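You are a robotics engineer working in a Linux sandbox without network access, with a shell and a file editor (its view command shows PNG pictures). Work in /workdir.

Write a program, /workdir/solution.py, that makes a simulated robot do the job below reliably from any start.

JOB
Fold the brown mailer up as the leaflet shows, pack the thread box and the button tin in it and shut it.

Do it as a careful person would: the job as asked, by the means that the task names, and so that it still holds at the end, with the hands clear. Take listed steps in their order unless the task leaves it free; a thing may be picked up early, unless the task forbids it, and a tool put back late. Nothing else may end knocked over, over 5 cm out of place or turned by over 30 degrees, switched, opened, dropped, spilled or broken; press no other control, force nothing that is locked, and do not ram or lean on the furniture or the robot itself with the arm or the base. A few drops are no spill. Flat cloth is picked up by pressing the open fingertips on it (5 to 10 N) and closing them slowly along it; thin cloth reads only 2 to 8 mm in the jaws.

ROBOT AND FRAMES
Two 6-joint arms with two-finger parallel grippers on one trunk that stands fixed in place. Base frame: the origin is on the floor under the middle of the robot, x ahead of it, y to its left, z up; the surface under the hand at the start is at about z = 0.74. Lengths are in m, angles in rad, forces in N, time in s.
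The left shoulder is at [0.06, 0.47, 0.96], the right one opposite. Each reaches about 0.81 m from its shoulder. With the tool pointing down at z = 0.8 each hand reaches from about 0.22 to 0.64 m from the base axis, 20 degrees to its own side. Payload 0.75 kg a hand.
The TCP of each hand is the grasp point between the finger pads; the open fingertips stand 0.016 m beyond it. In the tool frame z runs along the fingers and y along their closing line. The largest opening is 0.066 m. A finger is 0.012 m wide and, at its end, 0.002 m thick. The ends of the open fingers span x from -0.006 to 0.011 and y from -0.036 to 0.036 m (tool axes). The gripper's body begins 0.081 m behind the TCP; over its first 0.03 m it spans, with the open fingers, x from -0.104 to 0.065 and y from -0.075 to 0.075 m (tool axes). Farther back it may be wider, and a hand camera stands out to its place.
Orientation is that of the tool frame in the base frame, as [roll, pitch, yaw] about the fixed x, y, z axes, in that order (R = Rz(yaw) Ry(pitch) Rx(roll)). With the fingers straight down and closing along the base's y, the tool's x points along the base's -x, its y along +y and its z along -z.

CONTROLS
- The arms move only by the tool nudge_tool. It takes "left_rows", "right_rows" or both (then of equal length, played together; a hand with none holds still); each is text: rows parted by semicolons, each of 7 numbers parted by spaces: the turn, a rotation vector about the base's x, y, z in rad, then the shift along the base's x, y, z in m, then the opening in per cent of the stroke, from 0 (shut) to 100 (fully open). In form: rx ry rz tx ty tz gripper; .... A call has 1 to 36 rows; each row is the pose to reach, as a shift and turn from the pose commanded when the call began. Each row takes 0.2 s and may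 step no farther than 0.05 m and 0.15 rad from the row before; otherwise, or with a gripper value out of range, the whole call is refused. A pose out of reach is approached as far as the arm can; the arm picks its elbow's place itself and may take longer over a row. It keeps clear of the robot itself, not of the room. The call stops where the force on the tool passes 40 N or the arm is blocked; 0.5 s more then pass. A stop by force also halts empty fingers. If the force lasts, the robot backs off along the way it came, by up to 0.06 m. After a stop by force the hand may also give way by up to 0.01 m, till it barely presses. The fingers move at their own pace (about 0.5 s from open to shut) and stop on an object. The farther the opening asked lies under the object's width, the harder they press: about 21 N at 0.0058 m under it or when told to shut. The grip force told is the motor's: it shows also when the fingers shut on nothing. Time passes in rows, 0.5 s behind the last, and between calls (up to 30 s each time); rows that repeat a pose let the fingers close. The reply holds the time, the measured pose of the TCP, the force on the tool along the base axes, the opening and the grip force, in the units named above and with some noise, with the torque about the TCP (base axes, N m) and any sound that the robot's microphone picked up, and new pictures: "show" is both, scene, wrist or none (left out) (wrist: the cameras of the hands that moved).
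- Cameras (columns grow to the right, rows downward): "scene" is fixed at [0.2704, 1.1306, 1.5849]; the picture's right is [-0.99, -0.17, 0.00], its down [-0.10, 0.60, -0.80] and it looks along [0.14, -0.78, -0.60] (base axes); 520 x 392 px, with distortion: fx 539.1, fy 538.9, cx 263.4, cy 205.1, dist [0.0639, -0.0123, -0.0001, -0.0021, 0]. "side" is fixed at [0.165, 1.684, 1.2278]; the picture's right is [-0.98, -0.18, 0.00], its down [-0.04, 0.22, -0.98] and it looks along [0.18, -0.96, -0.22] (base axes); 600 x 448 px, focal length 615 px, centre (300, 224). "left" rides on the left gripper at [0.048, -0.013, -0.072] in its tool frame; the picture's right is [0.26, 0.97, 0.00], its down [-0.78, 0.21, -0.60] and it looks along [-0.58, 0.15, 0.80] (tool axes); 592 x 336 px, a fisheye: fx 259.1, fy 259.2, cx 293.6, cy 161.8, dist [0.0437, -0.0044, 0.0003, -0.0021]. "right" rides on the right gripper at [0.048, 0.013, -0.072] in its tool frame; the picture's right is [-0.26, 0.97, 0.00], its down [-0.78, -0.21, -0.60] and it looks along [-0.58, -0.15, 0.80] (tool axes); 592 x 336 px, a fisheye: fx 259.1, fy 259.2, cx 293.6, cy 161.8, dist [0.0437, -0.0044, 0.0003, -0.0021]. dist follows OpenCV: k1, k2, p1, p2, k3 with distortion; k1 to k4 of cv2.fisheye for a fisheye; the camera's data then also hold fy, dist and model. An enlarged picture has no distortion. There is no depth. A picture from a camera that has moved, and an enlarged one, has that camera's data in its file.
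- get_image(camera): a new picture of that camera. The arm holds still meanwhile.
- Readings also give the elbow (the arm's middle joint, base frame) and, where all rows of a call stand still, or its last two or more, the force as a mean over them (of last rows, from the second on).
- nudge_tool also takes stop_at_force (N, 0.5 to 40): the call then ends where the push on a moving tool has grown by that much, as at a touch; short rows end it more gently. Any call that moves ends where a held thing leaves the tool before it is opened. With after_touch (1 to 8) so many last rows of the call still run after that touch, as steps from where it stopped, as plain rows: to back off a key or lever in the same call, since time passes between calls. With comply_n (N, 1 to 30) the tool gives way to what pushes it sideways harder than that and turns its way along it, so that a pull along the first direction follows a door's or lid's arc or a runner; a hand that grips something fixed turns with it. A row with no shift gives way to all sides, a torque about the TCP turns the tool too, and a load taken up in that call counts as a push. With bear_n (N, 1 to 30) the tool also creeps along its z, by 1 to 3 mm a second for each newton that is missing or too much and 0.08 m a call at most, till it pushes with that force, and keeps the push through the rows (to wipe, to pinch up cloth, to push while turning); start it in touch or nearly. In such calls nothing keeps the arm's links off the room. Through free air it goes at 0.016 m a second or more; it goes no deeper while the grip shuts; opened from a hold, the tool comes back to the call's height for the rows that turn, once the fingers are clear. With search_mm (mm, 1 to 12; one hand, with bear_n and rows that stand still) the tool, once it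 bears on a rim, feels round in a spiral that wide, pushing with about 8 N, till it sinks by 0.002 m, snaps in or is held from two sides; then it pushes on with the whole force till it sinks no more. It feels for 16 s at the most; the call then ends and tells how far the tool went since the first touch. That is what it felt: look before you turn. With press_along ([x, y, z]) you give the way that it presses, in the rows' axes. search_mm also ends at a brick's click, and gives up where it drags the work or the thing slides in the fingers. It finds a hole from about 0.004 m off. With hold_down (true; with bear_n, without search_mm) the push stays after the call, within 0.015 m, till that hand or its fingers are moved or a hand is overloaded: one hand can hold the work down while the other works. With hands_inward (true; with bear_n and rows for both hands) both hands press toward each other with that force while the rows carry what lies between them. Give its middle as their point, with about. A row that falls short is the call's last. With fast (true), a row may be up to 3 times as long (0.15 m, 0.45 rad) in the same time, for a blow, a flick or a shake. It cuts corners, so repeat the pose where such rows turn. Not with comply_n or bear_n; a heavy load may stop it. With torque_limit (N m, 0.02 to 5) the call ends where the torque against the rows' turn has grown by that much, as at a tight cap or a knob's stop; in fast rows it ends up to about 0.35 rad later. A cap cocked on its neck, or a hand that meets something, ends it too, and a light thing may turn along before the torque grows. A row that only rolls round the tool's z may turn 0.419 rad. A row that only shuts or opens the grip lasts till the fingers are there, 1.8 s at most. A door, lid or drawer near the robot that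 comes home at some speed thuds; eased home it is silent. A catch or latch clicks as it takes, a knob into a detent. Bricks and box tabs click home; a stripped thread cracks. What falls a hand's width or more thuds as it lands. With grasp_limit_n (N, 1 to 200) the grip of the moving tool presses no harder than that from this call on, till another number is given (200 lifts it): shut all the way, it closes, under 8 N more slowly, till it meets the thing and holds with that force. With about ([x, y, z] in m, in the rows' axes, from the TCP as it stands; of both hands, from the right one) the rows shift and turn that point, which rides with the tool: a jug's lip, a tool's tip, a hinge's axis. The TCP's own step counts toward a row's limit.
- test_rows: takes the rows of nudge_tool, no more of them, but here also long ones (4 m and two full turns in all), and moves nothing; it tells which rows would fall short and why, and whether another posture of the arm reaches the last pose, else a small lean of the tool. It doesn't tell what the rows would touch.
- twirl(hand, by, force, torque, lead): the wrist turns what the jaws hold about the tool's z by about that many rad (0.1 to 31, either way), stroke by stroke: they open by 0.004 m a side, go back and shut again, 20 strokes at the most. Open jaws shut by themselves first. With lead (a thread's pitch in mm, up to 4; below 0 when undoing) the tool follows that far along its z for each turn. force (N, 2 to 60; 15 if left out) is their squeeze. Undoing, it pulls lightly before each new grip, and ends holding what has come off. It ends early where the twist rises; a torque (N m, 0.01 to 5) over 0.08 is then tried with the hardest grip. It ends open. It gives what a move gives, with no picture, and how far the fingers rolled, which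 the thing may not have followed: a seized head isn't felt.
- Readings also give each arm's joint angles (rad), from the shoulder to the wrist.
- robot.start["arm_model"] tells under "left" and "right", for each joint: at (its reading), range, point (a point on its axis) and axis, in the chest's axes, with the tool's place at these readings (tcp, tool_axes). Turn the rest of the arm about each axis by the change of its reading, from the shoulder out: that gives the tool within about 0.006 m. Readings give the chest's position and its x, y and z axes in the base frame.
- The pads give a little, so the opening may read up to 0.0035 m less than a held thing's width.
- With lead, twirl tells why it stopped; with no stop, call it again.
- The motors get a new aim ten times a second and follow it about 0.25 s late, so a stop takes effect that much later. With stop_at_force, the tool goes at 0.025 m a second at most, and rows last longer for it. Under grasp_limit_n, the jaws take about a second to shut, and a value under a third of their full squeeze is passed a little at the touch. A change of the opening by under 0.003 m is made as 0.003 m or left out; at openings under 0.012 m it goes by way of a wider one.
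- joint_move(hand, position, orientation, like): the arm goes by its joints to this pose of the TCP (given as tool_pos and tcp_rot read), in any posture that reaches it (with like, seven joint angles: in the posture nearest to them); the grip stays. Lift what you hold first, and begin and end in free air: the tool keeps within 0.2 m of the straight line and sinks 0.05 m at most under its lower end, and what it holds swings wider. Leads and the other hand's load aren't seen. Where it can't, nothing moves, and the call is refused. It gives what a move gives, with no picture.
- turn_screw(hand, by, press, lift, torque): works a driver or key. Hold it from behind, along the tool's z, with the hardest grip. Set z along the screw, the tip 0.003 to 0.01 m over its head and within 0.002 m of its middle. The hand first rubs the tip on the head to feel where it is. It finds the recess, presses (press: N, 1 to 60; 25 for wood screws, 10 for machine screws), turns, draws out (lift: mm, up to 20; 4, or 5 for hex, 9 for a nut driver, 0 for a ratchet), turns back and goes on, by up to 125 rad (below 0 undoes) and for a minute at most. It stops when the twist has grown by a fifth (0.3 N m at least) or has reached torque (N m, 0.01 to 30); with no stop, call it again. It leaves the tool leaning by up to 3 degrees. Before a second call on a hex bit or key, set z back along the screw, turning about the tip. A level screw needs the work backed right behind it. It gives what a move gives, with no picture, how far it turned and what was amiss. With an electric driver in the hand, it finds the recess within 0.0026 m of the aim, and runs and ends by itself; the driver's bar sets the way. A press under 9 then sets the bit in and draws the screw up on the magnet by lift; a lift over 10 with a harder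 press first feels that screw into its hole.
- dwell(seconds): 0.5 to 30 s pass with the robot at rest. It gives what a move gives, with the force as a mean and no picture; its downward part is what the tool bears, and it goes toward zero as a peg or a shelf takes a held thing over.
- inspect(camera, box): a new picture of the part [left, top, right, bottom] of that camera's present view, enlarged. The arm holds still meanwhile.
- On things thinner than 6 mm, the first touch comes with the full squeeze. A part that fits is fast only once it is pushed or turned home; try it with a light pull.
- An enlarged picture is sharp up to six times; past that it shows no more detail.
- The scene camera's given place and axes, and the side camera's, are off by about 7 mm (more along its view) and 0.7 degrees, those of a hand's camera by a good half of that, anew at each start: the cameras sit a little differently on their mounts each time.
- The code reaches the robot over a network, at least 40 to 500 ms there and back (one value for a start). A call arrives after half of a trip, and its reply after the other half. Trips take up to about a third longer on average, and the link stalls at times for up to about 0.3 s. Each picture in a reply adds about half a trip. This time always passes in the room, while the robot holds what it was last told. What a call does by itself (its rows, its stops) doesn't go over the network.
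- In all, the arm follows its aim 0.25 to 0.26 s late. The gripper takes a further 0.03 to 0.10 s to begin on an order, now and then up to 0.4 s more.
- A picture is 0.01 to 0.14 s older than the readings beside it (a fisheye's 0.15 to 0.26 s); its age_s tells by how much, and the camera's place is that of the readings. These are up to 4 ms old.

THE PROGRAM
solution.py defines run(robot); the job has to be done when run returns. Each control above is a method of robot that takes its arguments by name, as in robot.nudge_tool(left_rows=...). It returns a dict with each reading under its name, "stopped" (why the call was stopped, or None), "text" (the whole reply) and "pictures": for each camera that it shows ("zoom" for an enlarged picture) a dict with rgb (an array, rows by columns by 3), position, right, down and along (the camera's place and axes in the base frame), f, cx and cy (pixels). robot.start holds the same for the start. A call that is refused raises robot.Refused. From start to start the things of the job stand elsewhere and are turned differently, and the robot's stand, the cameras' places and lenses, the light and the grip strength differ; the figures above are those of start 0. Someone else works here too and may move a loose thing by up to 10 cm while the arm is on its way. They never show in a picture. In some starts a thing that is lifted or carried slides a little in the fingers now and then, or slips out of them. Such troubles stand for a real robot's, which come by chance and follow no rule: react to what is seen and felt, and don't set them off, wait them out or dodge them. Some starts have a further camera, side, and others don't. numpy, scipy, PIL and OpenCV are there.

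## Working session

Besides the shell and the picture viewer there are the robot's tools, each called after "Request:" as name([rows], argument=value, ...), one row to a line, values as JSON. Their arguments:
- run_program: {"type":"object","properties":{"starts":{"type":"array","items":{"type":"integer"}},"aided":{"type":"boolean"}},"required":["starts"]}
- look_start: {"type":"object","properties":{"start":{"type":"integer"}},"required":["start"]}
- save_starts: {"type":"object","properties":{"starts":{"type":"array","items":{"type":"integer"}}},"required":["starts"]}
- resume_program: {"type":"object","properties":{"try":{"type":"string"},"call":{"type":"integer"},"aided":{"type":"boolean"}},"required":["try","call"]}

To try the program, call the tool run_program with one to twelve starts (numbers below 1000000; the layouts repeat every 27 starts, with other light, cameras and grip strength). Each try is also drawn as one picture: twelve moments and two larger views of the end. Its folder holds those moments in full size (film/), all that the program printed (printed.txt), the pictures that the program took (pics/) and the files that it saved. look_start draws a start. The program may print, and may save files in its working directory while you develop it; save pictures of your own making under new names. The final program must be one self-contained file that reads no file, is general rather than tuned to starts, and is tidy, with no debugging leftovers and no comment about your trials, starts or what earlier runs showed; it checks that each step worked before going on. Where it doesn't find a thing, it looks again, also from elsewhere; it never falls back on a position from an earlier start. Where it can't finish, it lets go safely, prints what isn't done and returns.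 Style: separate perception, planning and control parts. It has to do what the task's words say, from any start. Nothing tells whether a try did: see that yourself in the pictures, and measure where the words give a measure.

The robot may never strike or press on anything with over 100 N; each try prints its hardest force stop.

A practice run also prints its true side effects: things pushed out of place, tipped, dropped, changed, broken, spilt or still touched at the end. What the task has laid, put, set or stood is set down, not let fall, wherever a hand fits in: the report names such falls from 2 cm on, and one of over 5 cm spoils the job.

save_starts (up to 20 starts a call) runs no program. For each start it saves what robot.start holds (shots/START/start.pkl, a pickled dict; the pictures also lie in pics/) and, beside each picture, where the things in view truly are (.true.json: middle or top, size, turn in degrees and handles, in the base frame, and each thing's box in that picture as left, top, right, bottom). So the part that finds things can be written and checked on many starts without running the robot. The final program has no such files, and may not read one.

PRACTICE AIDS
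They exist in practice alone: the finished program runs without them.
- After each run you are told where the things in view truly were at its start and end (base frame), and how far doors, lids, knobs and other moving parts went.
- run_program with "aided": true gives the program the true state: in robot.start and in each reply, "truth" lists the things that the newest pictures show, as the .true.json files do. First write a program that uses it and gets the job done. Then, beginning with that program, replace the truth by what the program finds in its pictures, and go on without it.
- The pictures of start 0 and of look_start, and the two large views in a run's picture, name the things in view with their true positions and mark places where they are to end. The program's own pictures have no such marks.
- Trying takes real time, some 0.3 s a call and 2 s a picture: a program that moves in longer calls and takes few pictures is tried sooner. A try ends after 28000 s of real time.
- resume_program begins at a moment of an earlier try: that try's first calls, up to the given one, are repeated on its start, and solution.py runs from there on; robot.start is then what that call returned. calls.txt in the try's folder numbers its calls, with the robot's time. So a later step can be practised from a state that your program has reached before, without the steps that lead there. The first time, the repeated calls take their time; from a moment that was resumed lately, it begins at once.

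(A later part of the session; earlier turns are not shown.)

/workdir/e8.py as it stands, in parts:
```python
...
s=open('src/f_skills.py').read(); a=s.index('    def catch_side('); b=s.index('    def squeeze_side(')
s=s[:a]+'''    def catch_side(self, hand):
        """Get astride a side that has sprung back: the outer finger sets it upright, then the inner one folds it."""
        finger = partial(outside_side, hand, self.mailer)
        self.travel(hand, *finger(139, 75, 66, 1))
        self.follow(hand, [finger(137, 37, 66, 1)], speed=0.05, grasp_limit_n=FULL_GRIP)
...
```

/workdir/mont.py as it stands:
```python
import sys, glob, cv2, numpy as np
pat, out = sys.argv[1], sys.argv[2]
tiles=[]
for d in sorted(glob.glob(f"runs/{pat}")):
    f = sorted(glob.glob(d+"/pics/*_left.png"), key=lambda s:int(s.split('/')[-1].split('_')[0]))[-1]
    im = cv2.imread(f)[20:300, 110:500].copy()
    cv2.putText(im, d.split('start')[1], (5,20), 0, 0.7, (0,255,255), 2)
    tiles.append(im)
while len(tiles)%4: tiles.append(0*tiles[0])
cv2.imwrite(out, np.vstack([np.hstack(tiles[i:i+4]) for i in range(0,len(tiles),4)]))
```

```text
truly, parts that move: brown mailer right inner wall turns from 90 (shut) to 0 (open) degrees: -0 at the start, -0 to 111 on the way, 86.7 at the end; brown mailer right wall top turns from 90 (shut) to 0 (open) degrees: -0 at the start, -0 to 98.9 on the way, 92.6 at the end; brown mailer right outer wall turns from 90 (shut) to 0 (open) degrees: -0 at the start, -0.1 to 90.4 on the way, 89.5 at the end; brown mailer right front ear turns from 90 (shut) to 0 (open) degrees: -0 at the start, -25.9 to 142.9 on the way, 89.4 at the end; brown mailer right back ear turns from 90 (shut) to 0 (open) degrees: 0 at the start, -31.1 to 161.5 on the way, 89.5 at the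 end; brown mailer back wall turns from 90 (shut) to 0 (open) degrees: -0 at the start, -0 to 149.1 on the way, 91.3 at the end; brown mailer lid turns from 90 (shut) to 0 (open) degrees: -0 at the start, -3.2 to 91.4 on the way, 91.4 at the end; brown mailer left back ear turns from 90 (shut) to 0 (open) degrees: 0 at the start, -31.1 to 159.7 on the way, 89.5 at the end
The mailer is folded, packed and shut.

start 932: the program ran to its end; ended at 1097 s after 478 calls; force stops 0; side effects: none; picture: runs/111_start932/film.png
truly, at the start (base frame, m): brown mailer middle [0.296, 0.182, 0.741], turned -72.0 degrees; thread box middle [0.334, -0.167, 0.753], turned 41.0 degrees; brown mailer inside top [0.3, 0.184, 0.743], turned -72.0 degrees; button tin middle [0.393, -0.228, 0.752], turned 55.0 degrees; goods tray middle [0.362, -0.196, 0.746], turned 45.0 degrees; brown mailer right inner wall middle [0.354, 0.009, 0.741], turned to -0.0 degrees (shut 90.0, open 0.0); brown mailer right wall top middle [0.344, 0.039, 0.741], turned to -0.0 degrees (shut 90.0, open 0.0); brown mailer right outer wall middle [0.333, 0.07, 0.741], turned to -0.0 degrees (shut 90.0, open 0.0); brown mailer right front ear middle [0.254, 0.055, 0.741], turned to -0.0 degrees (shut 90.0, open 0.0); brown mailer back wall middle [0.373, 0.208, 0.741], turned to -0.0 degrees (shut 90.0, open 0.0); brown mailer lid middle [0.448, 0.233, 0.741], turned to -0.0 degrees (shut 90.0, open 0.0); brown mailer left back ear middle [0.337, 0.309, 0.741], turned to 0.0 degrees (shut 90.0, open 0.0); brown mailer left lid wing middle [0.417, 0.327, 0.741], turned to 0.0 degrees (shut 90.0, open 0.0); brown mailer right back ear middle [0.405, 0.106, 0.741], turned to 0.0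 degrees (shut 90.0, open 0.0); brown mailer tuck flap middle [0.52, 0.257, 0.741], turned to -0.0 degrees (shut 90.0, open 0.0); brown mailer left outer wall middle [0.259, 0.294, 0.741], turned to -0.0 degrees (shut 90.0, open 0.0)
truly, at the end (base frame, m): brown mailer middle [0.341, 0.084, 0.741], turned -85.0 degrees; thread box middle [0.342, 0.131, 0.752], turned 176.0 degrees; brown mailer inside top [0.344, 0.084, 0.743], turned -85.0 degrees; button tin middle [0.344, 0.058, 0.751], turned 59.0 degrees; brown mailer left wall top middle [0.332, 0.168, 0.8], turned to 93.2 degrees (shut 90.0, open 0.0); brown mailer left outer wall middle [0.332, 0.172, 0.771], turned to 89.5 degrees (shut 90.0, open 0.0); brown mailer left lid wing middle [0.334, 0.161, 0.777], turned to 89.0 degrees (shut 90.0, open 0.0); brown mailer left back ear middle [0.361, 0.171, 0.769], turned to 89.5 degrees (shut 90.0, open 0.0); brown mailer left inner wall middle [0.333, 0.165, 0.771], turned to 86.1 degrees (shut 90.0, open 0.0); brown mailer left front ear middle [0.303, 0.166, 0.77], turned to 89.5 degrees (shut 90.0, open 0.0); goods tray middle [0.362, -0.196, 0.746], turned 45.0 degrees; brown mailer lid middle [0.341, 0.084, 0.798], turned to 91.4 degrees (shut 90.0, open 0.0); brown mailer back wall middle [0.391, 0.088, 0.771], turned to 91.3 degrees (shut 90.0, open 0.0); brown mailer tuck flap middle [0.292, 0.079, 0.77], turned to 88.2 degrees (shut 90.0, open 0.0); brown mailer front wall middle [0.289, 0.079, 0.771], turned to 89.1 degrees (shut 90.0, open 0.0); yellow t-shirt middle [0.633, -0.401, 0.772], its own corners (two of the hem, then the upper outer ends) [[0.554, -0.405, 0.741], [0.626, -0.397, 0.741], [0.682, -0.499, 0.741], [0.578, -0.324, 0.741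]], the middle of its top edge [0.717, -0.423, 0.745], 21% lying open
truly, parts that move: brown mailer right inner wall turns from 90 (shut) to 0 (open) degrees: -0 at the start, -0 to 112.6 on the way, 91 at the end; brown mailer right wall top turns from 90 (shut) to 0 (open) degrees: -0 at the start, -0 to 98.2 on the way, 88.3 at the end; brown mailer right outer wall turns from 90 (shut) to 0 (open) degrees: -0 at the start, -0 to 90.4 on the way, 89.5 at the end; brown mailer right front ear turns from 90 (shut) to 0 (open) degrees: -0 at the start, -24.1 to 147.1 on the way, 89.4 at the end; brown mailer back wall turns from 90 (shut) to 0 (open) degrees: -0 at the start, -0 to 149.1 on the way, 91.3 at the end; brown mailer lid turns from 90 (shut) to 0 (open) degrees: -0 at the start, -2.1 to 91.4 on the way, 91.4 at the end; brown mailer left back ear turns from 90 (shut) to 0 (open) degrees: 0 at the start, -31 to 159.7 on the way, 89.5 at the end; brown mailer left lid wing turns from 90 (shut) to 0 (open) degrees: 0 at the start, -0.3 to 150 on the way, 89 at the end
The mailer is folded, packed and shut.
```

```bash
cd /workdir && cmp solution.py solution_111.py && echo same; python3 mont.py '111_start*' v/end111.png; ls runs/111_start922; for d in runs/111_start*; do echo "$d $(cat $d/printed.txt | tr '\n' ' ' | cut -c1-120)"; done; head -5 runs/111_start922/calls.txt | cut -c1-220
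```

```text
same
calls.txt
film
film.png
pics
printed.txt
solution.py
runs/111_start912 The mailer is folded, packed and shut. 
runs/111_start913 The mailer is folded, packed and shut. 
runs/111_start914 The mailer is folded, packed and shut. 
runs/111_start915 The mailer is folded, packed and shut. 
runs/111_start916 The mailer is folded, packed and shut. 
runs/111_start917 The mailer is folded, packed and shut. 
runs/111_start918 The mailer is folded, packed and shut. 
runs/111_start919 The mailer is folded, packed and shut. 
runs/111_start922 The mailer is folded, packed and shut. 
runs/111_start925 The mailer is folded, packed and shut. 
runs/111_start928 The mailer is folded, packed and shut. 
runs/111_start932 The mailer is folded, packed and shut. 
1 0.9 s joint_move
2 1.9 s joint_move
3 3.8 s nudge_tool
4 3.9 s get_image
5 4.2 s get_image
```

View /workdir/v/end111.png

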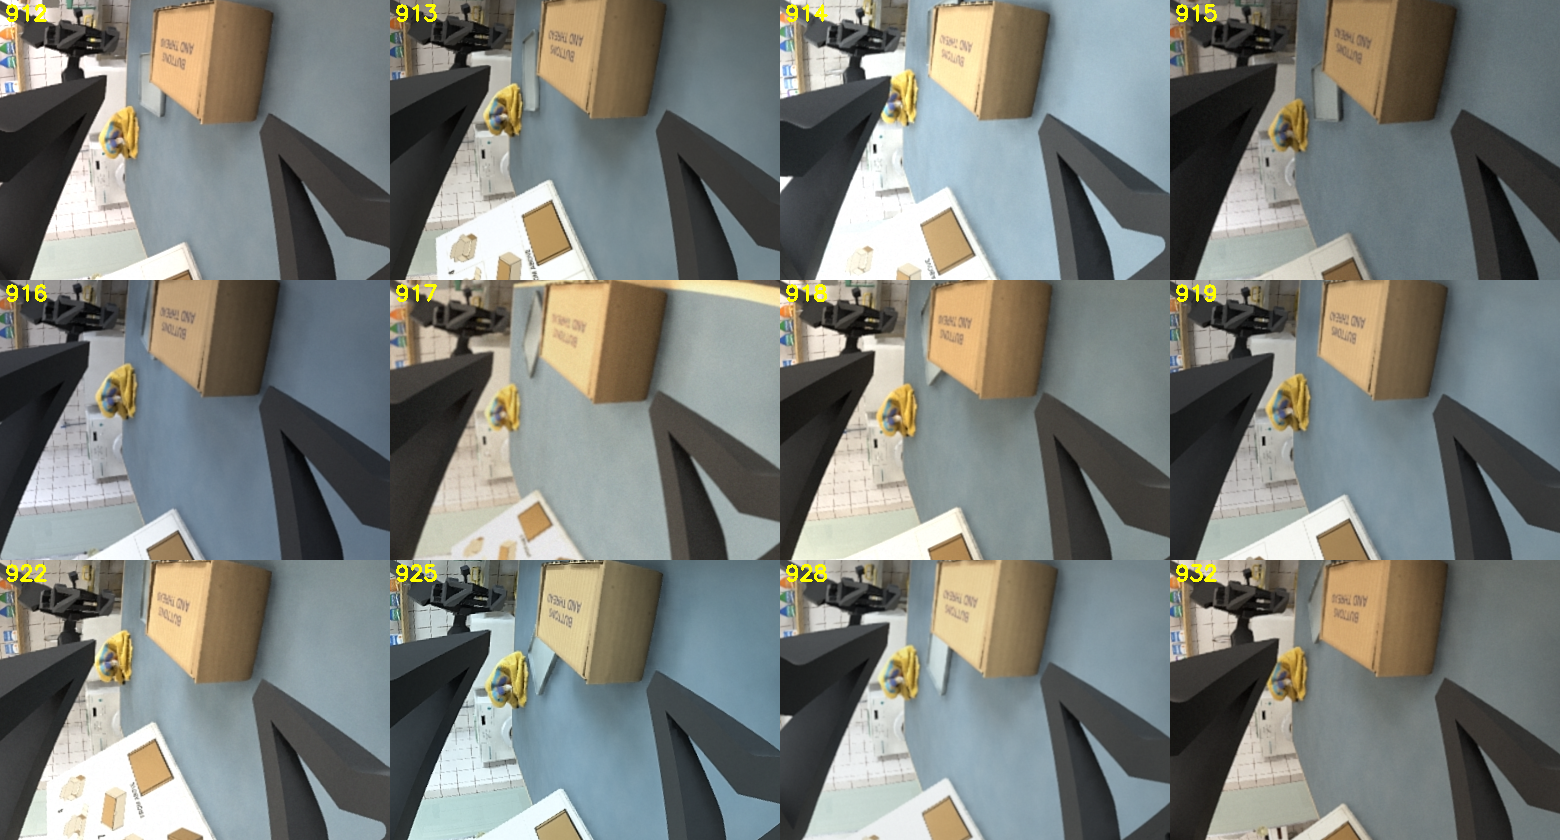

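```bash
cd /workdir && python3 - <<'E'
import glob
from PIL import Image, ImageDraw
ds=sorted(glob.glob('runs/111_start*'))
W,H=392,222
im=Image.new('RGB',(4*W,3*H))
for i,d in enumerate(ds):
    f=sorted(glob.glob(d+'/pics/*right.png'),key=lambda s:int(s.split('/')[-1].split('_')[0]))[-1]
    t=Image.open(f).convert('RGB').resize((W,H)); ImageDraw.Draw(t).text((4,4),d[-3:],fill='yellow')
    im.paste(t,((i%4)*W,(i//4)*H))
im.save('v/end111_right.png')
E
for d in runs/111_start*; do echo "${d: -3}: $(grep -vE '^[0-9]+ [0-9.]+ s (nudge_tool|get_image|joint_move|dwell|inspect)$' $d/calls.txt | cut -c1-140 | head -5 | tr '\n' '|') jm: $(grep joint_move $d/calls.txt | cut -d' ' -f1 | tr '\n' ' ')"; done
```

```text
912:  jm: 1 2 81 82 
913:  jm: 1 2 76 77 130 131 389 390 
914:  jm: 1 2 96 97 
915:  jm: 1 2 79 80 
916:  jm: 1 2 81 82 466 467 
917:  jm: 1 2 80 81 464 465 
918:  jm: 1 2 82 83 464 465 
919:  jm: 1 2 80 81 458 459 
922:  jm: 1 2 95 96 145 146 
925:  jm: 1 2 76 77 110 111 
928:  jm: 1 2 53 54 105 106 494 495 498 499 
932:  jm: 1 2 81 82 457 458 
```

View /workdir/v/end111_right.png

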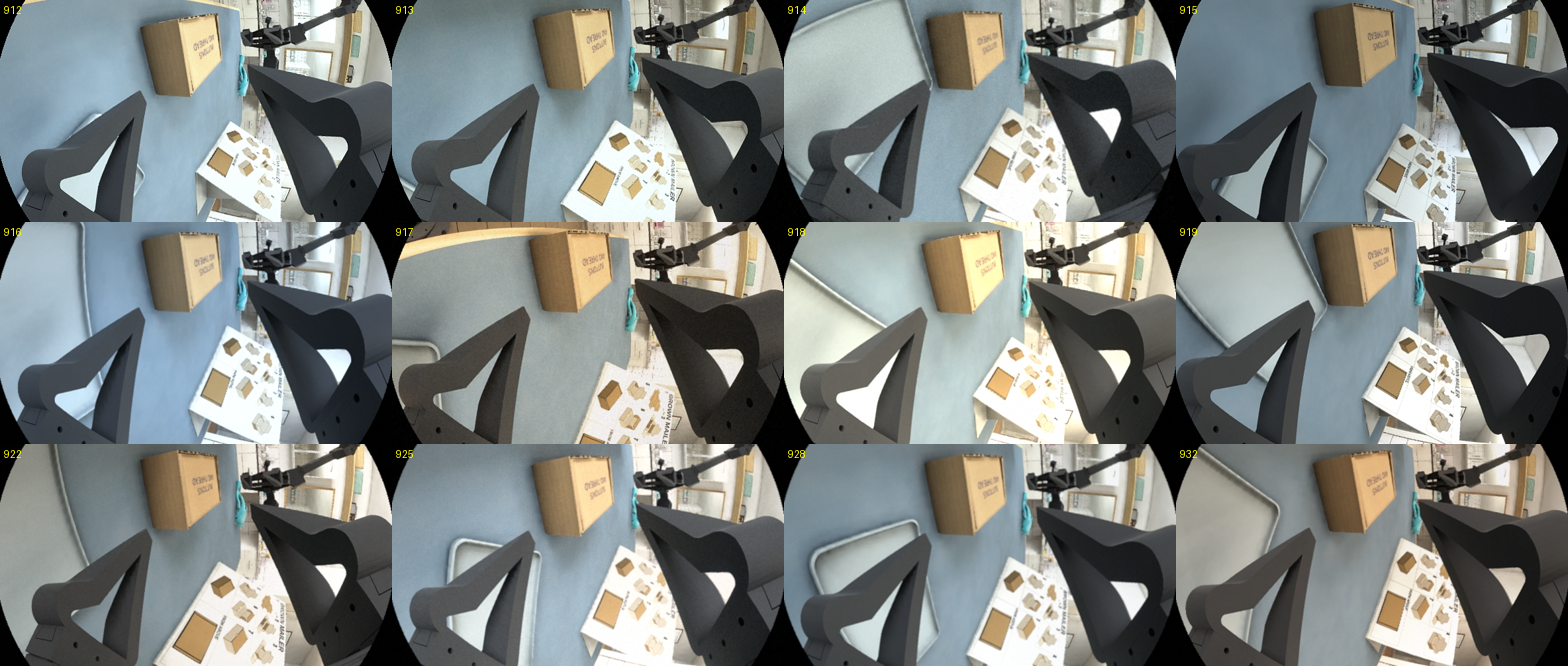

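View /workdir/runs/111_start922/film.png

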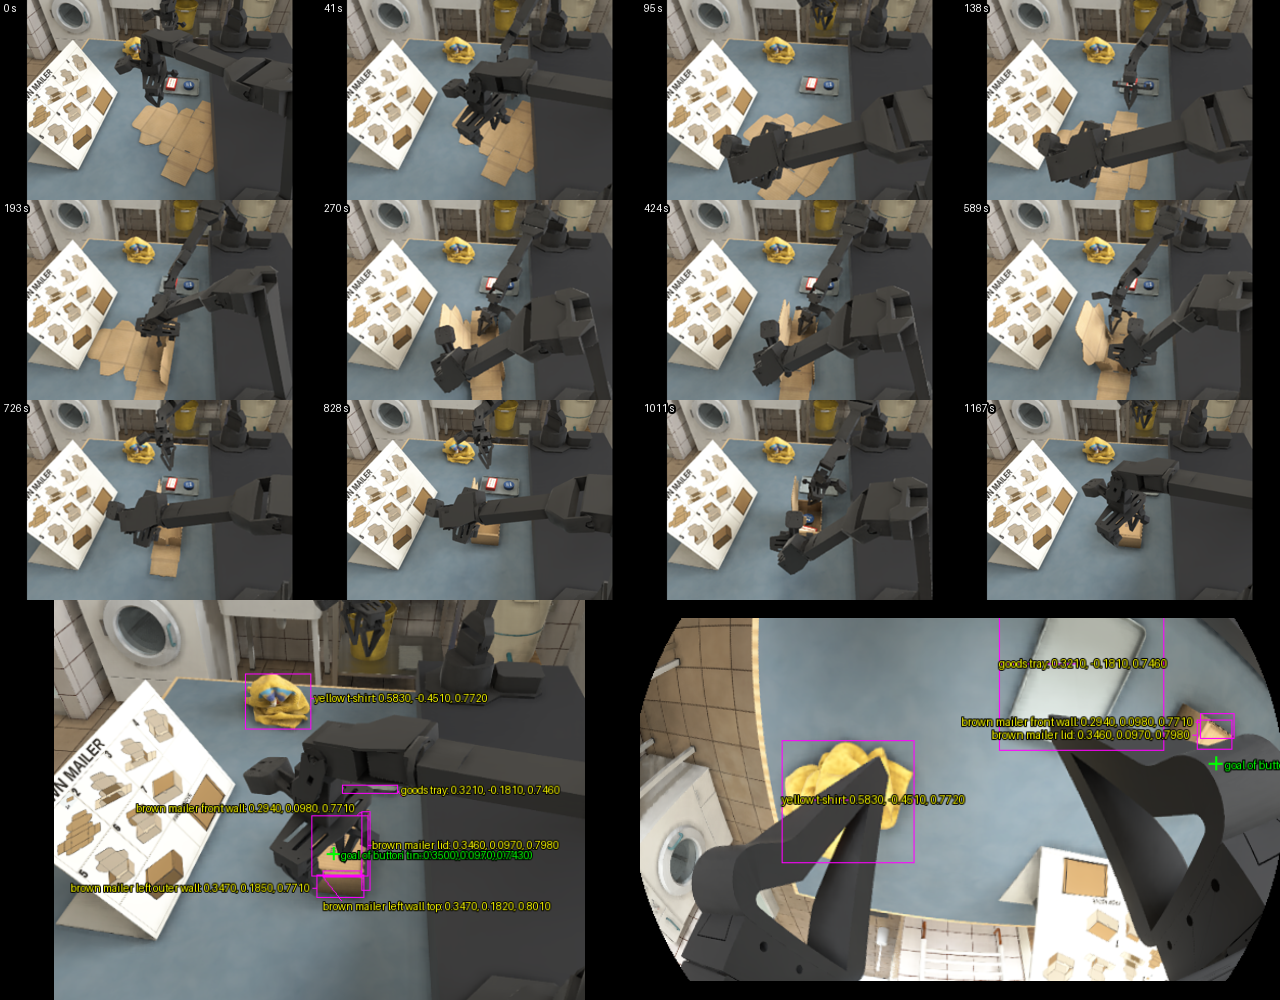

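```bash
cd /workdir && ls runs/111_start913/pics | grep png | sed -n '1,6p'; python3 - <<'E'
import glob
from PIL import Image, ImageDraw
cases=[(913,130),(913,389),(922,145),(925,110),(928,53),(928,494)]
W,H=392,222
im=Image.new('RGB',(4*W,3*H))
for i,(s,c) in enumerate(cases):
    d=f'runs/111_start{s}'
    calls=[l.split() for l in open(d+'/calls.txt')]
    shots=[int(l[0]) for l in calls if l[-1] in('get_image','inspect')]
    fs=sorted(glob.glob(d+'/pics/*.png'),key=lambda s:int(s.split('/')[-1].split('_')[0]))
    fs=[f for f in fs if int(f.split('/')[-1].split('_')[0])>0]
    k=sum(x<c for x in shots); print(s,c,len(shots),len(fs),fs[k-1].split('/')[-1],shots[k-1],fs[k].split('/')[-1],shots[k])
    for j,f in enumerate((fs[k-1],fs[k])):
        t=Image.open(f).convert('RGB').resize((W,H)); ImageDraw.Draw(t).text((4,4),f"{s} {'before' if j==0 else 'after'} {c}",fill='yellow')
        n=2*i+j; im.paste(t,((n%4)*W,(n//4)*H))
im.save('v/stops111.png')
E
```

```text
000_left.png
000_right.png
000_scene.png
000_side.png
004_scene.png
005_left.png
913 130 92 92 141_left.png 117 161_left.png 135
913 389 92 92 430_right.png 383 442_left.png 394
922 145 98 98 153_left.png 126 187_left.png 156
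925 110 84 84 123_left.png 96 145_left.png 115
928 53 82 82 047_right.png 39 076_left.png 63
928 494 82 82 542_right.png 490 561_left.png 508
```

View /workdir/v/stops111.png

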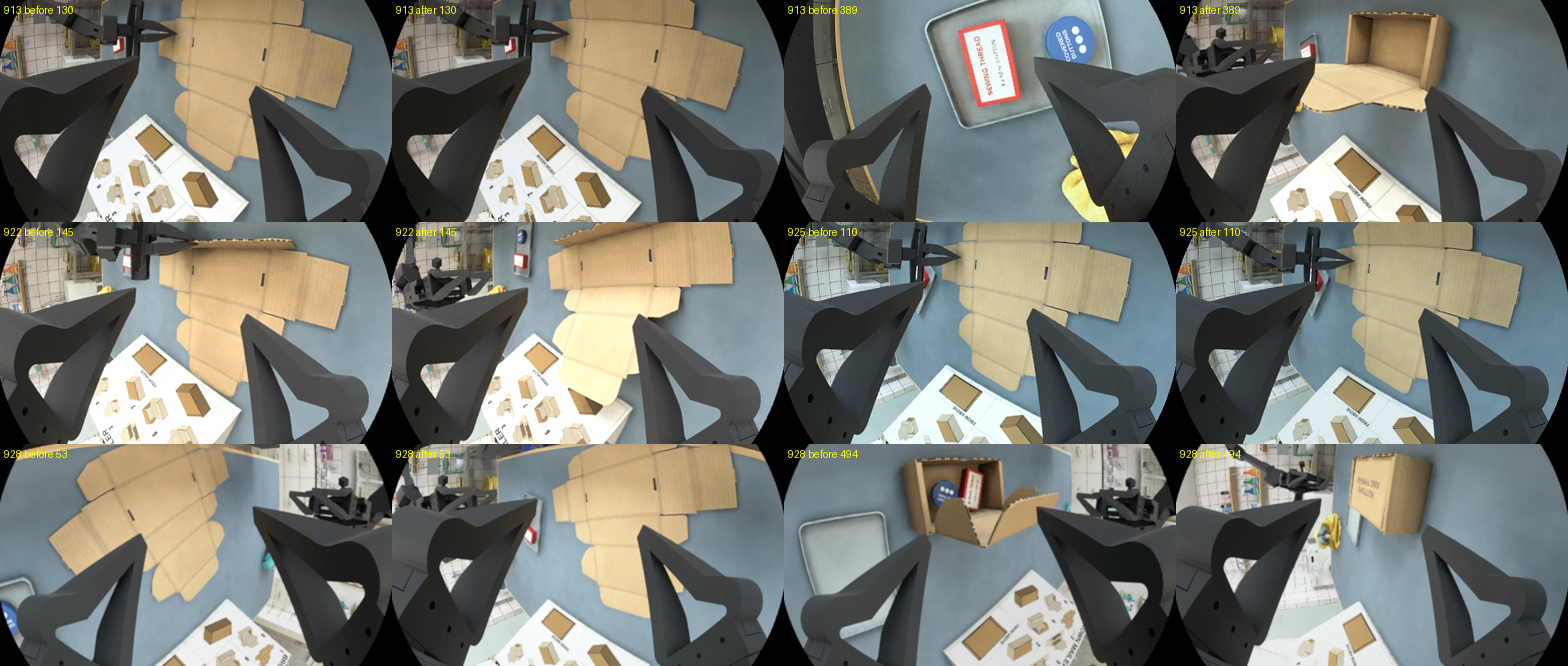

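```bash
cd /workdir && sed -n 381,402p runs/111_start913/calls.txt | tr '\n' ';'; echo; grep -n "def pick_up" -A12 solution.py; python3 - <<'E'
import glob
from PIL import Image, ImageDraw
d='runs/111_start913'
fs=[f for f in sorted(glob.glob(d+'/pics/*right.png')) if 428<=int(f.split('/')[-1].split('_')[0])<=475][:6]
W,H=520,295
im=Image.new('RGB',(3*W,2*H))
for n,f in enumerate(fs):
    t=Image.open(f).convert('RGB').resize((W,H)); ImageDraw.Draw(t).text((4,4),f.split('/')[-1],fill='yellow'); im.paste(t,((n%3)*W,(n//3)*H))
im.save('v/pick913.png')
E
```

```text
381 739.0 s nudge_tool;382 740.6 s nudge_tool;383 740.9 s get_image;384 747.9 s nudge_tool;385 749.4 s nudge_tool;386 751.3 s nudge_tool;387 753.0 s nudge_tool;388 755.2 s nudge_tool;389 756.1 s joint_move;390 757.0 s joint_move;391 757.9 s nudge_tool;392 758.8 s nudge_tool;393 763.3 s nudge_tool;394 763.5 s get_image;395 763.8 s get_image;396 765.2 s nudge_tool;397 766.1 s nudge_tool;398 766.3 s get_image;399 766.7 s get_image;400 767.5 s get_image;401 774.4 s nudge_tool;402 774.6 s get_image;
1678:    def pick_up(self, hand, good):
1679-        arms, grasp = self.arms, choose_grasp(hand, good, self.mailer)
1680-        self.travel(hand, shifted(grasp, 0.035 * UP), 66)
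1681-        arms.settle(hand)
1682-        arms.move(hand, grasp, speed=0.05)
1683-        arms.set_grip(hand, good.size[1] + 4 * MM)
1684-        arms.set_grip(hand, 0, grasp_limit_n=10)
1685-        if not good.fills(hand.width):
1686-            raise Failure(f"the fingers missed the {good.name}")
1687-        hand.load, self.last_grasp = apply(inverse(grasp) @ good.frame, good.rims), grasp
1688-        arms.move(hand, shifted(grasp, 0.05 * UP))
1689-
1690-    def put_back(self, hand):
```

View /workdir/v/pick913.png

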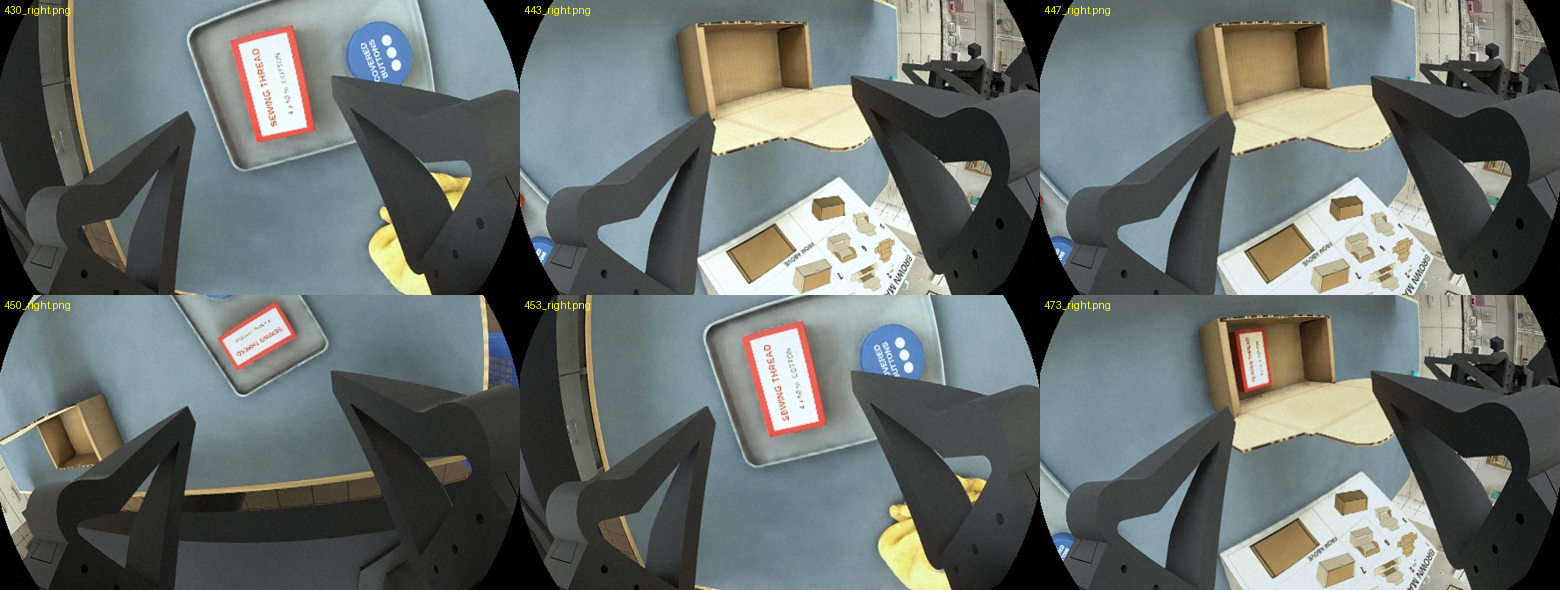

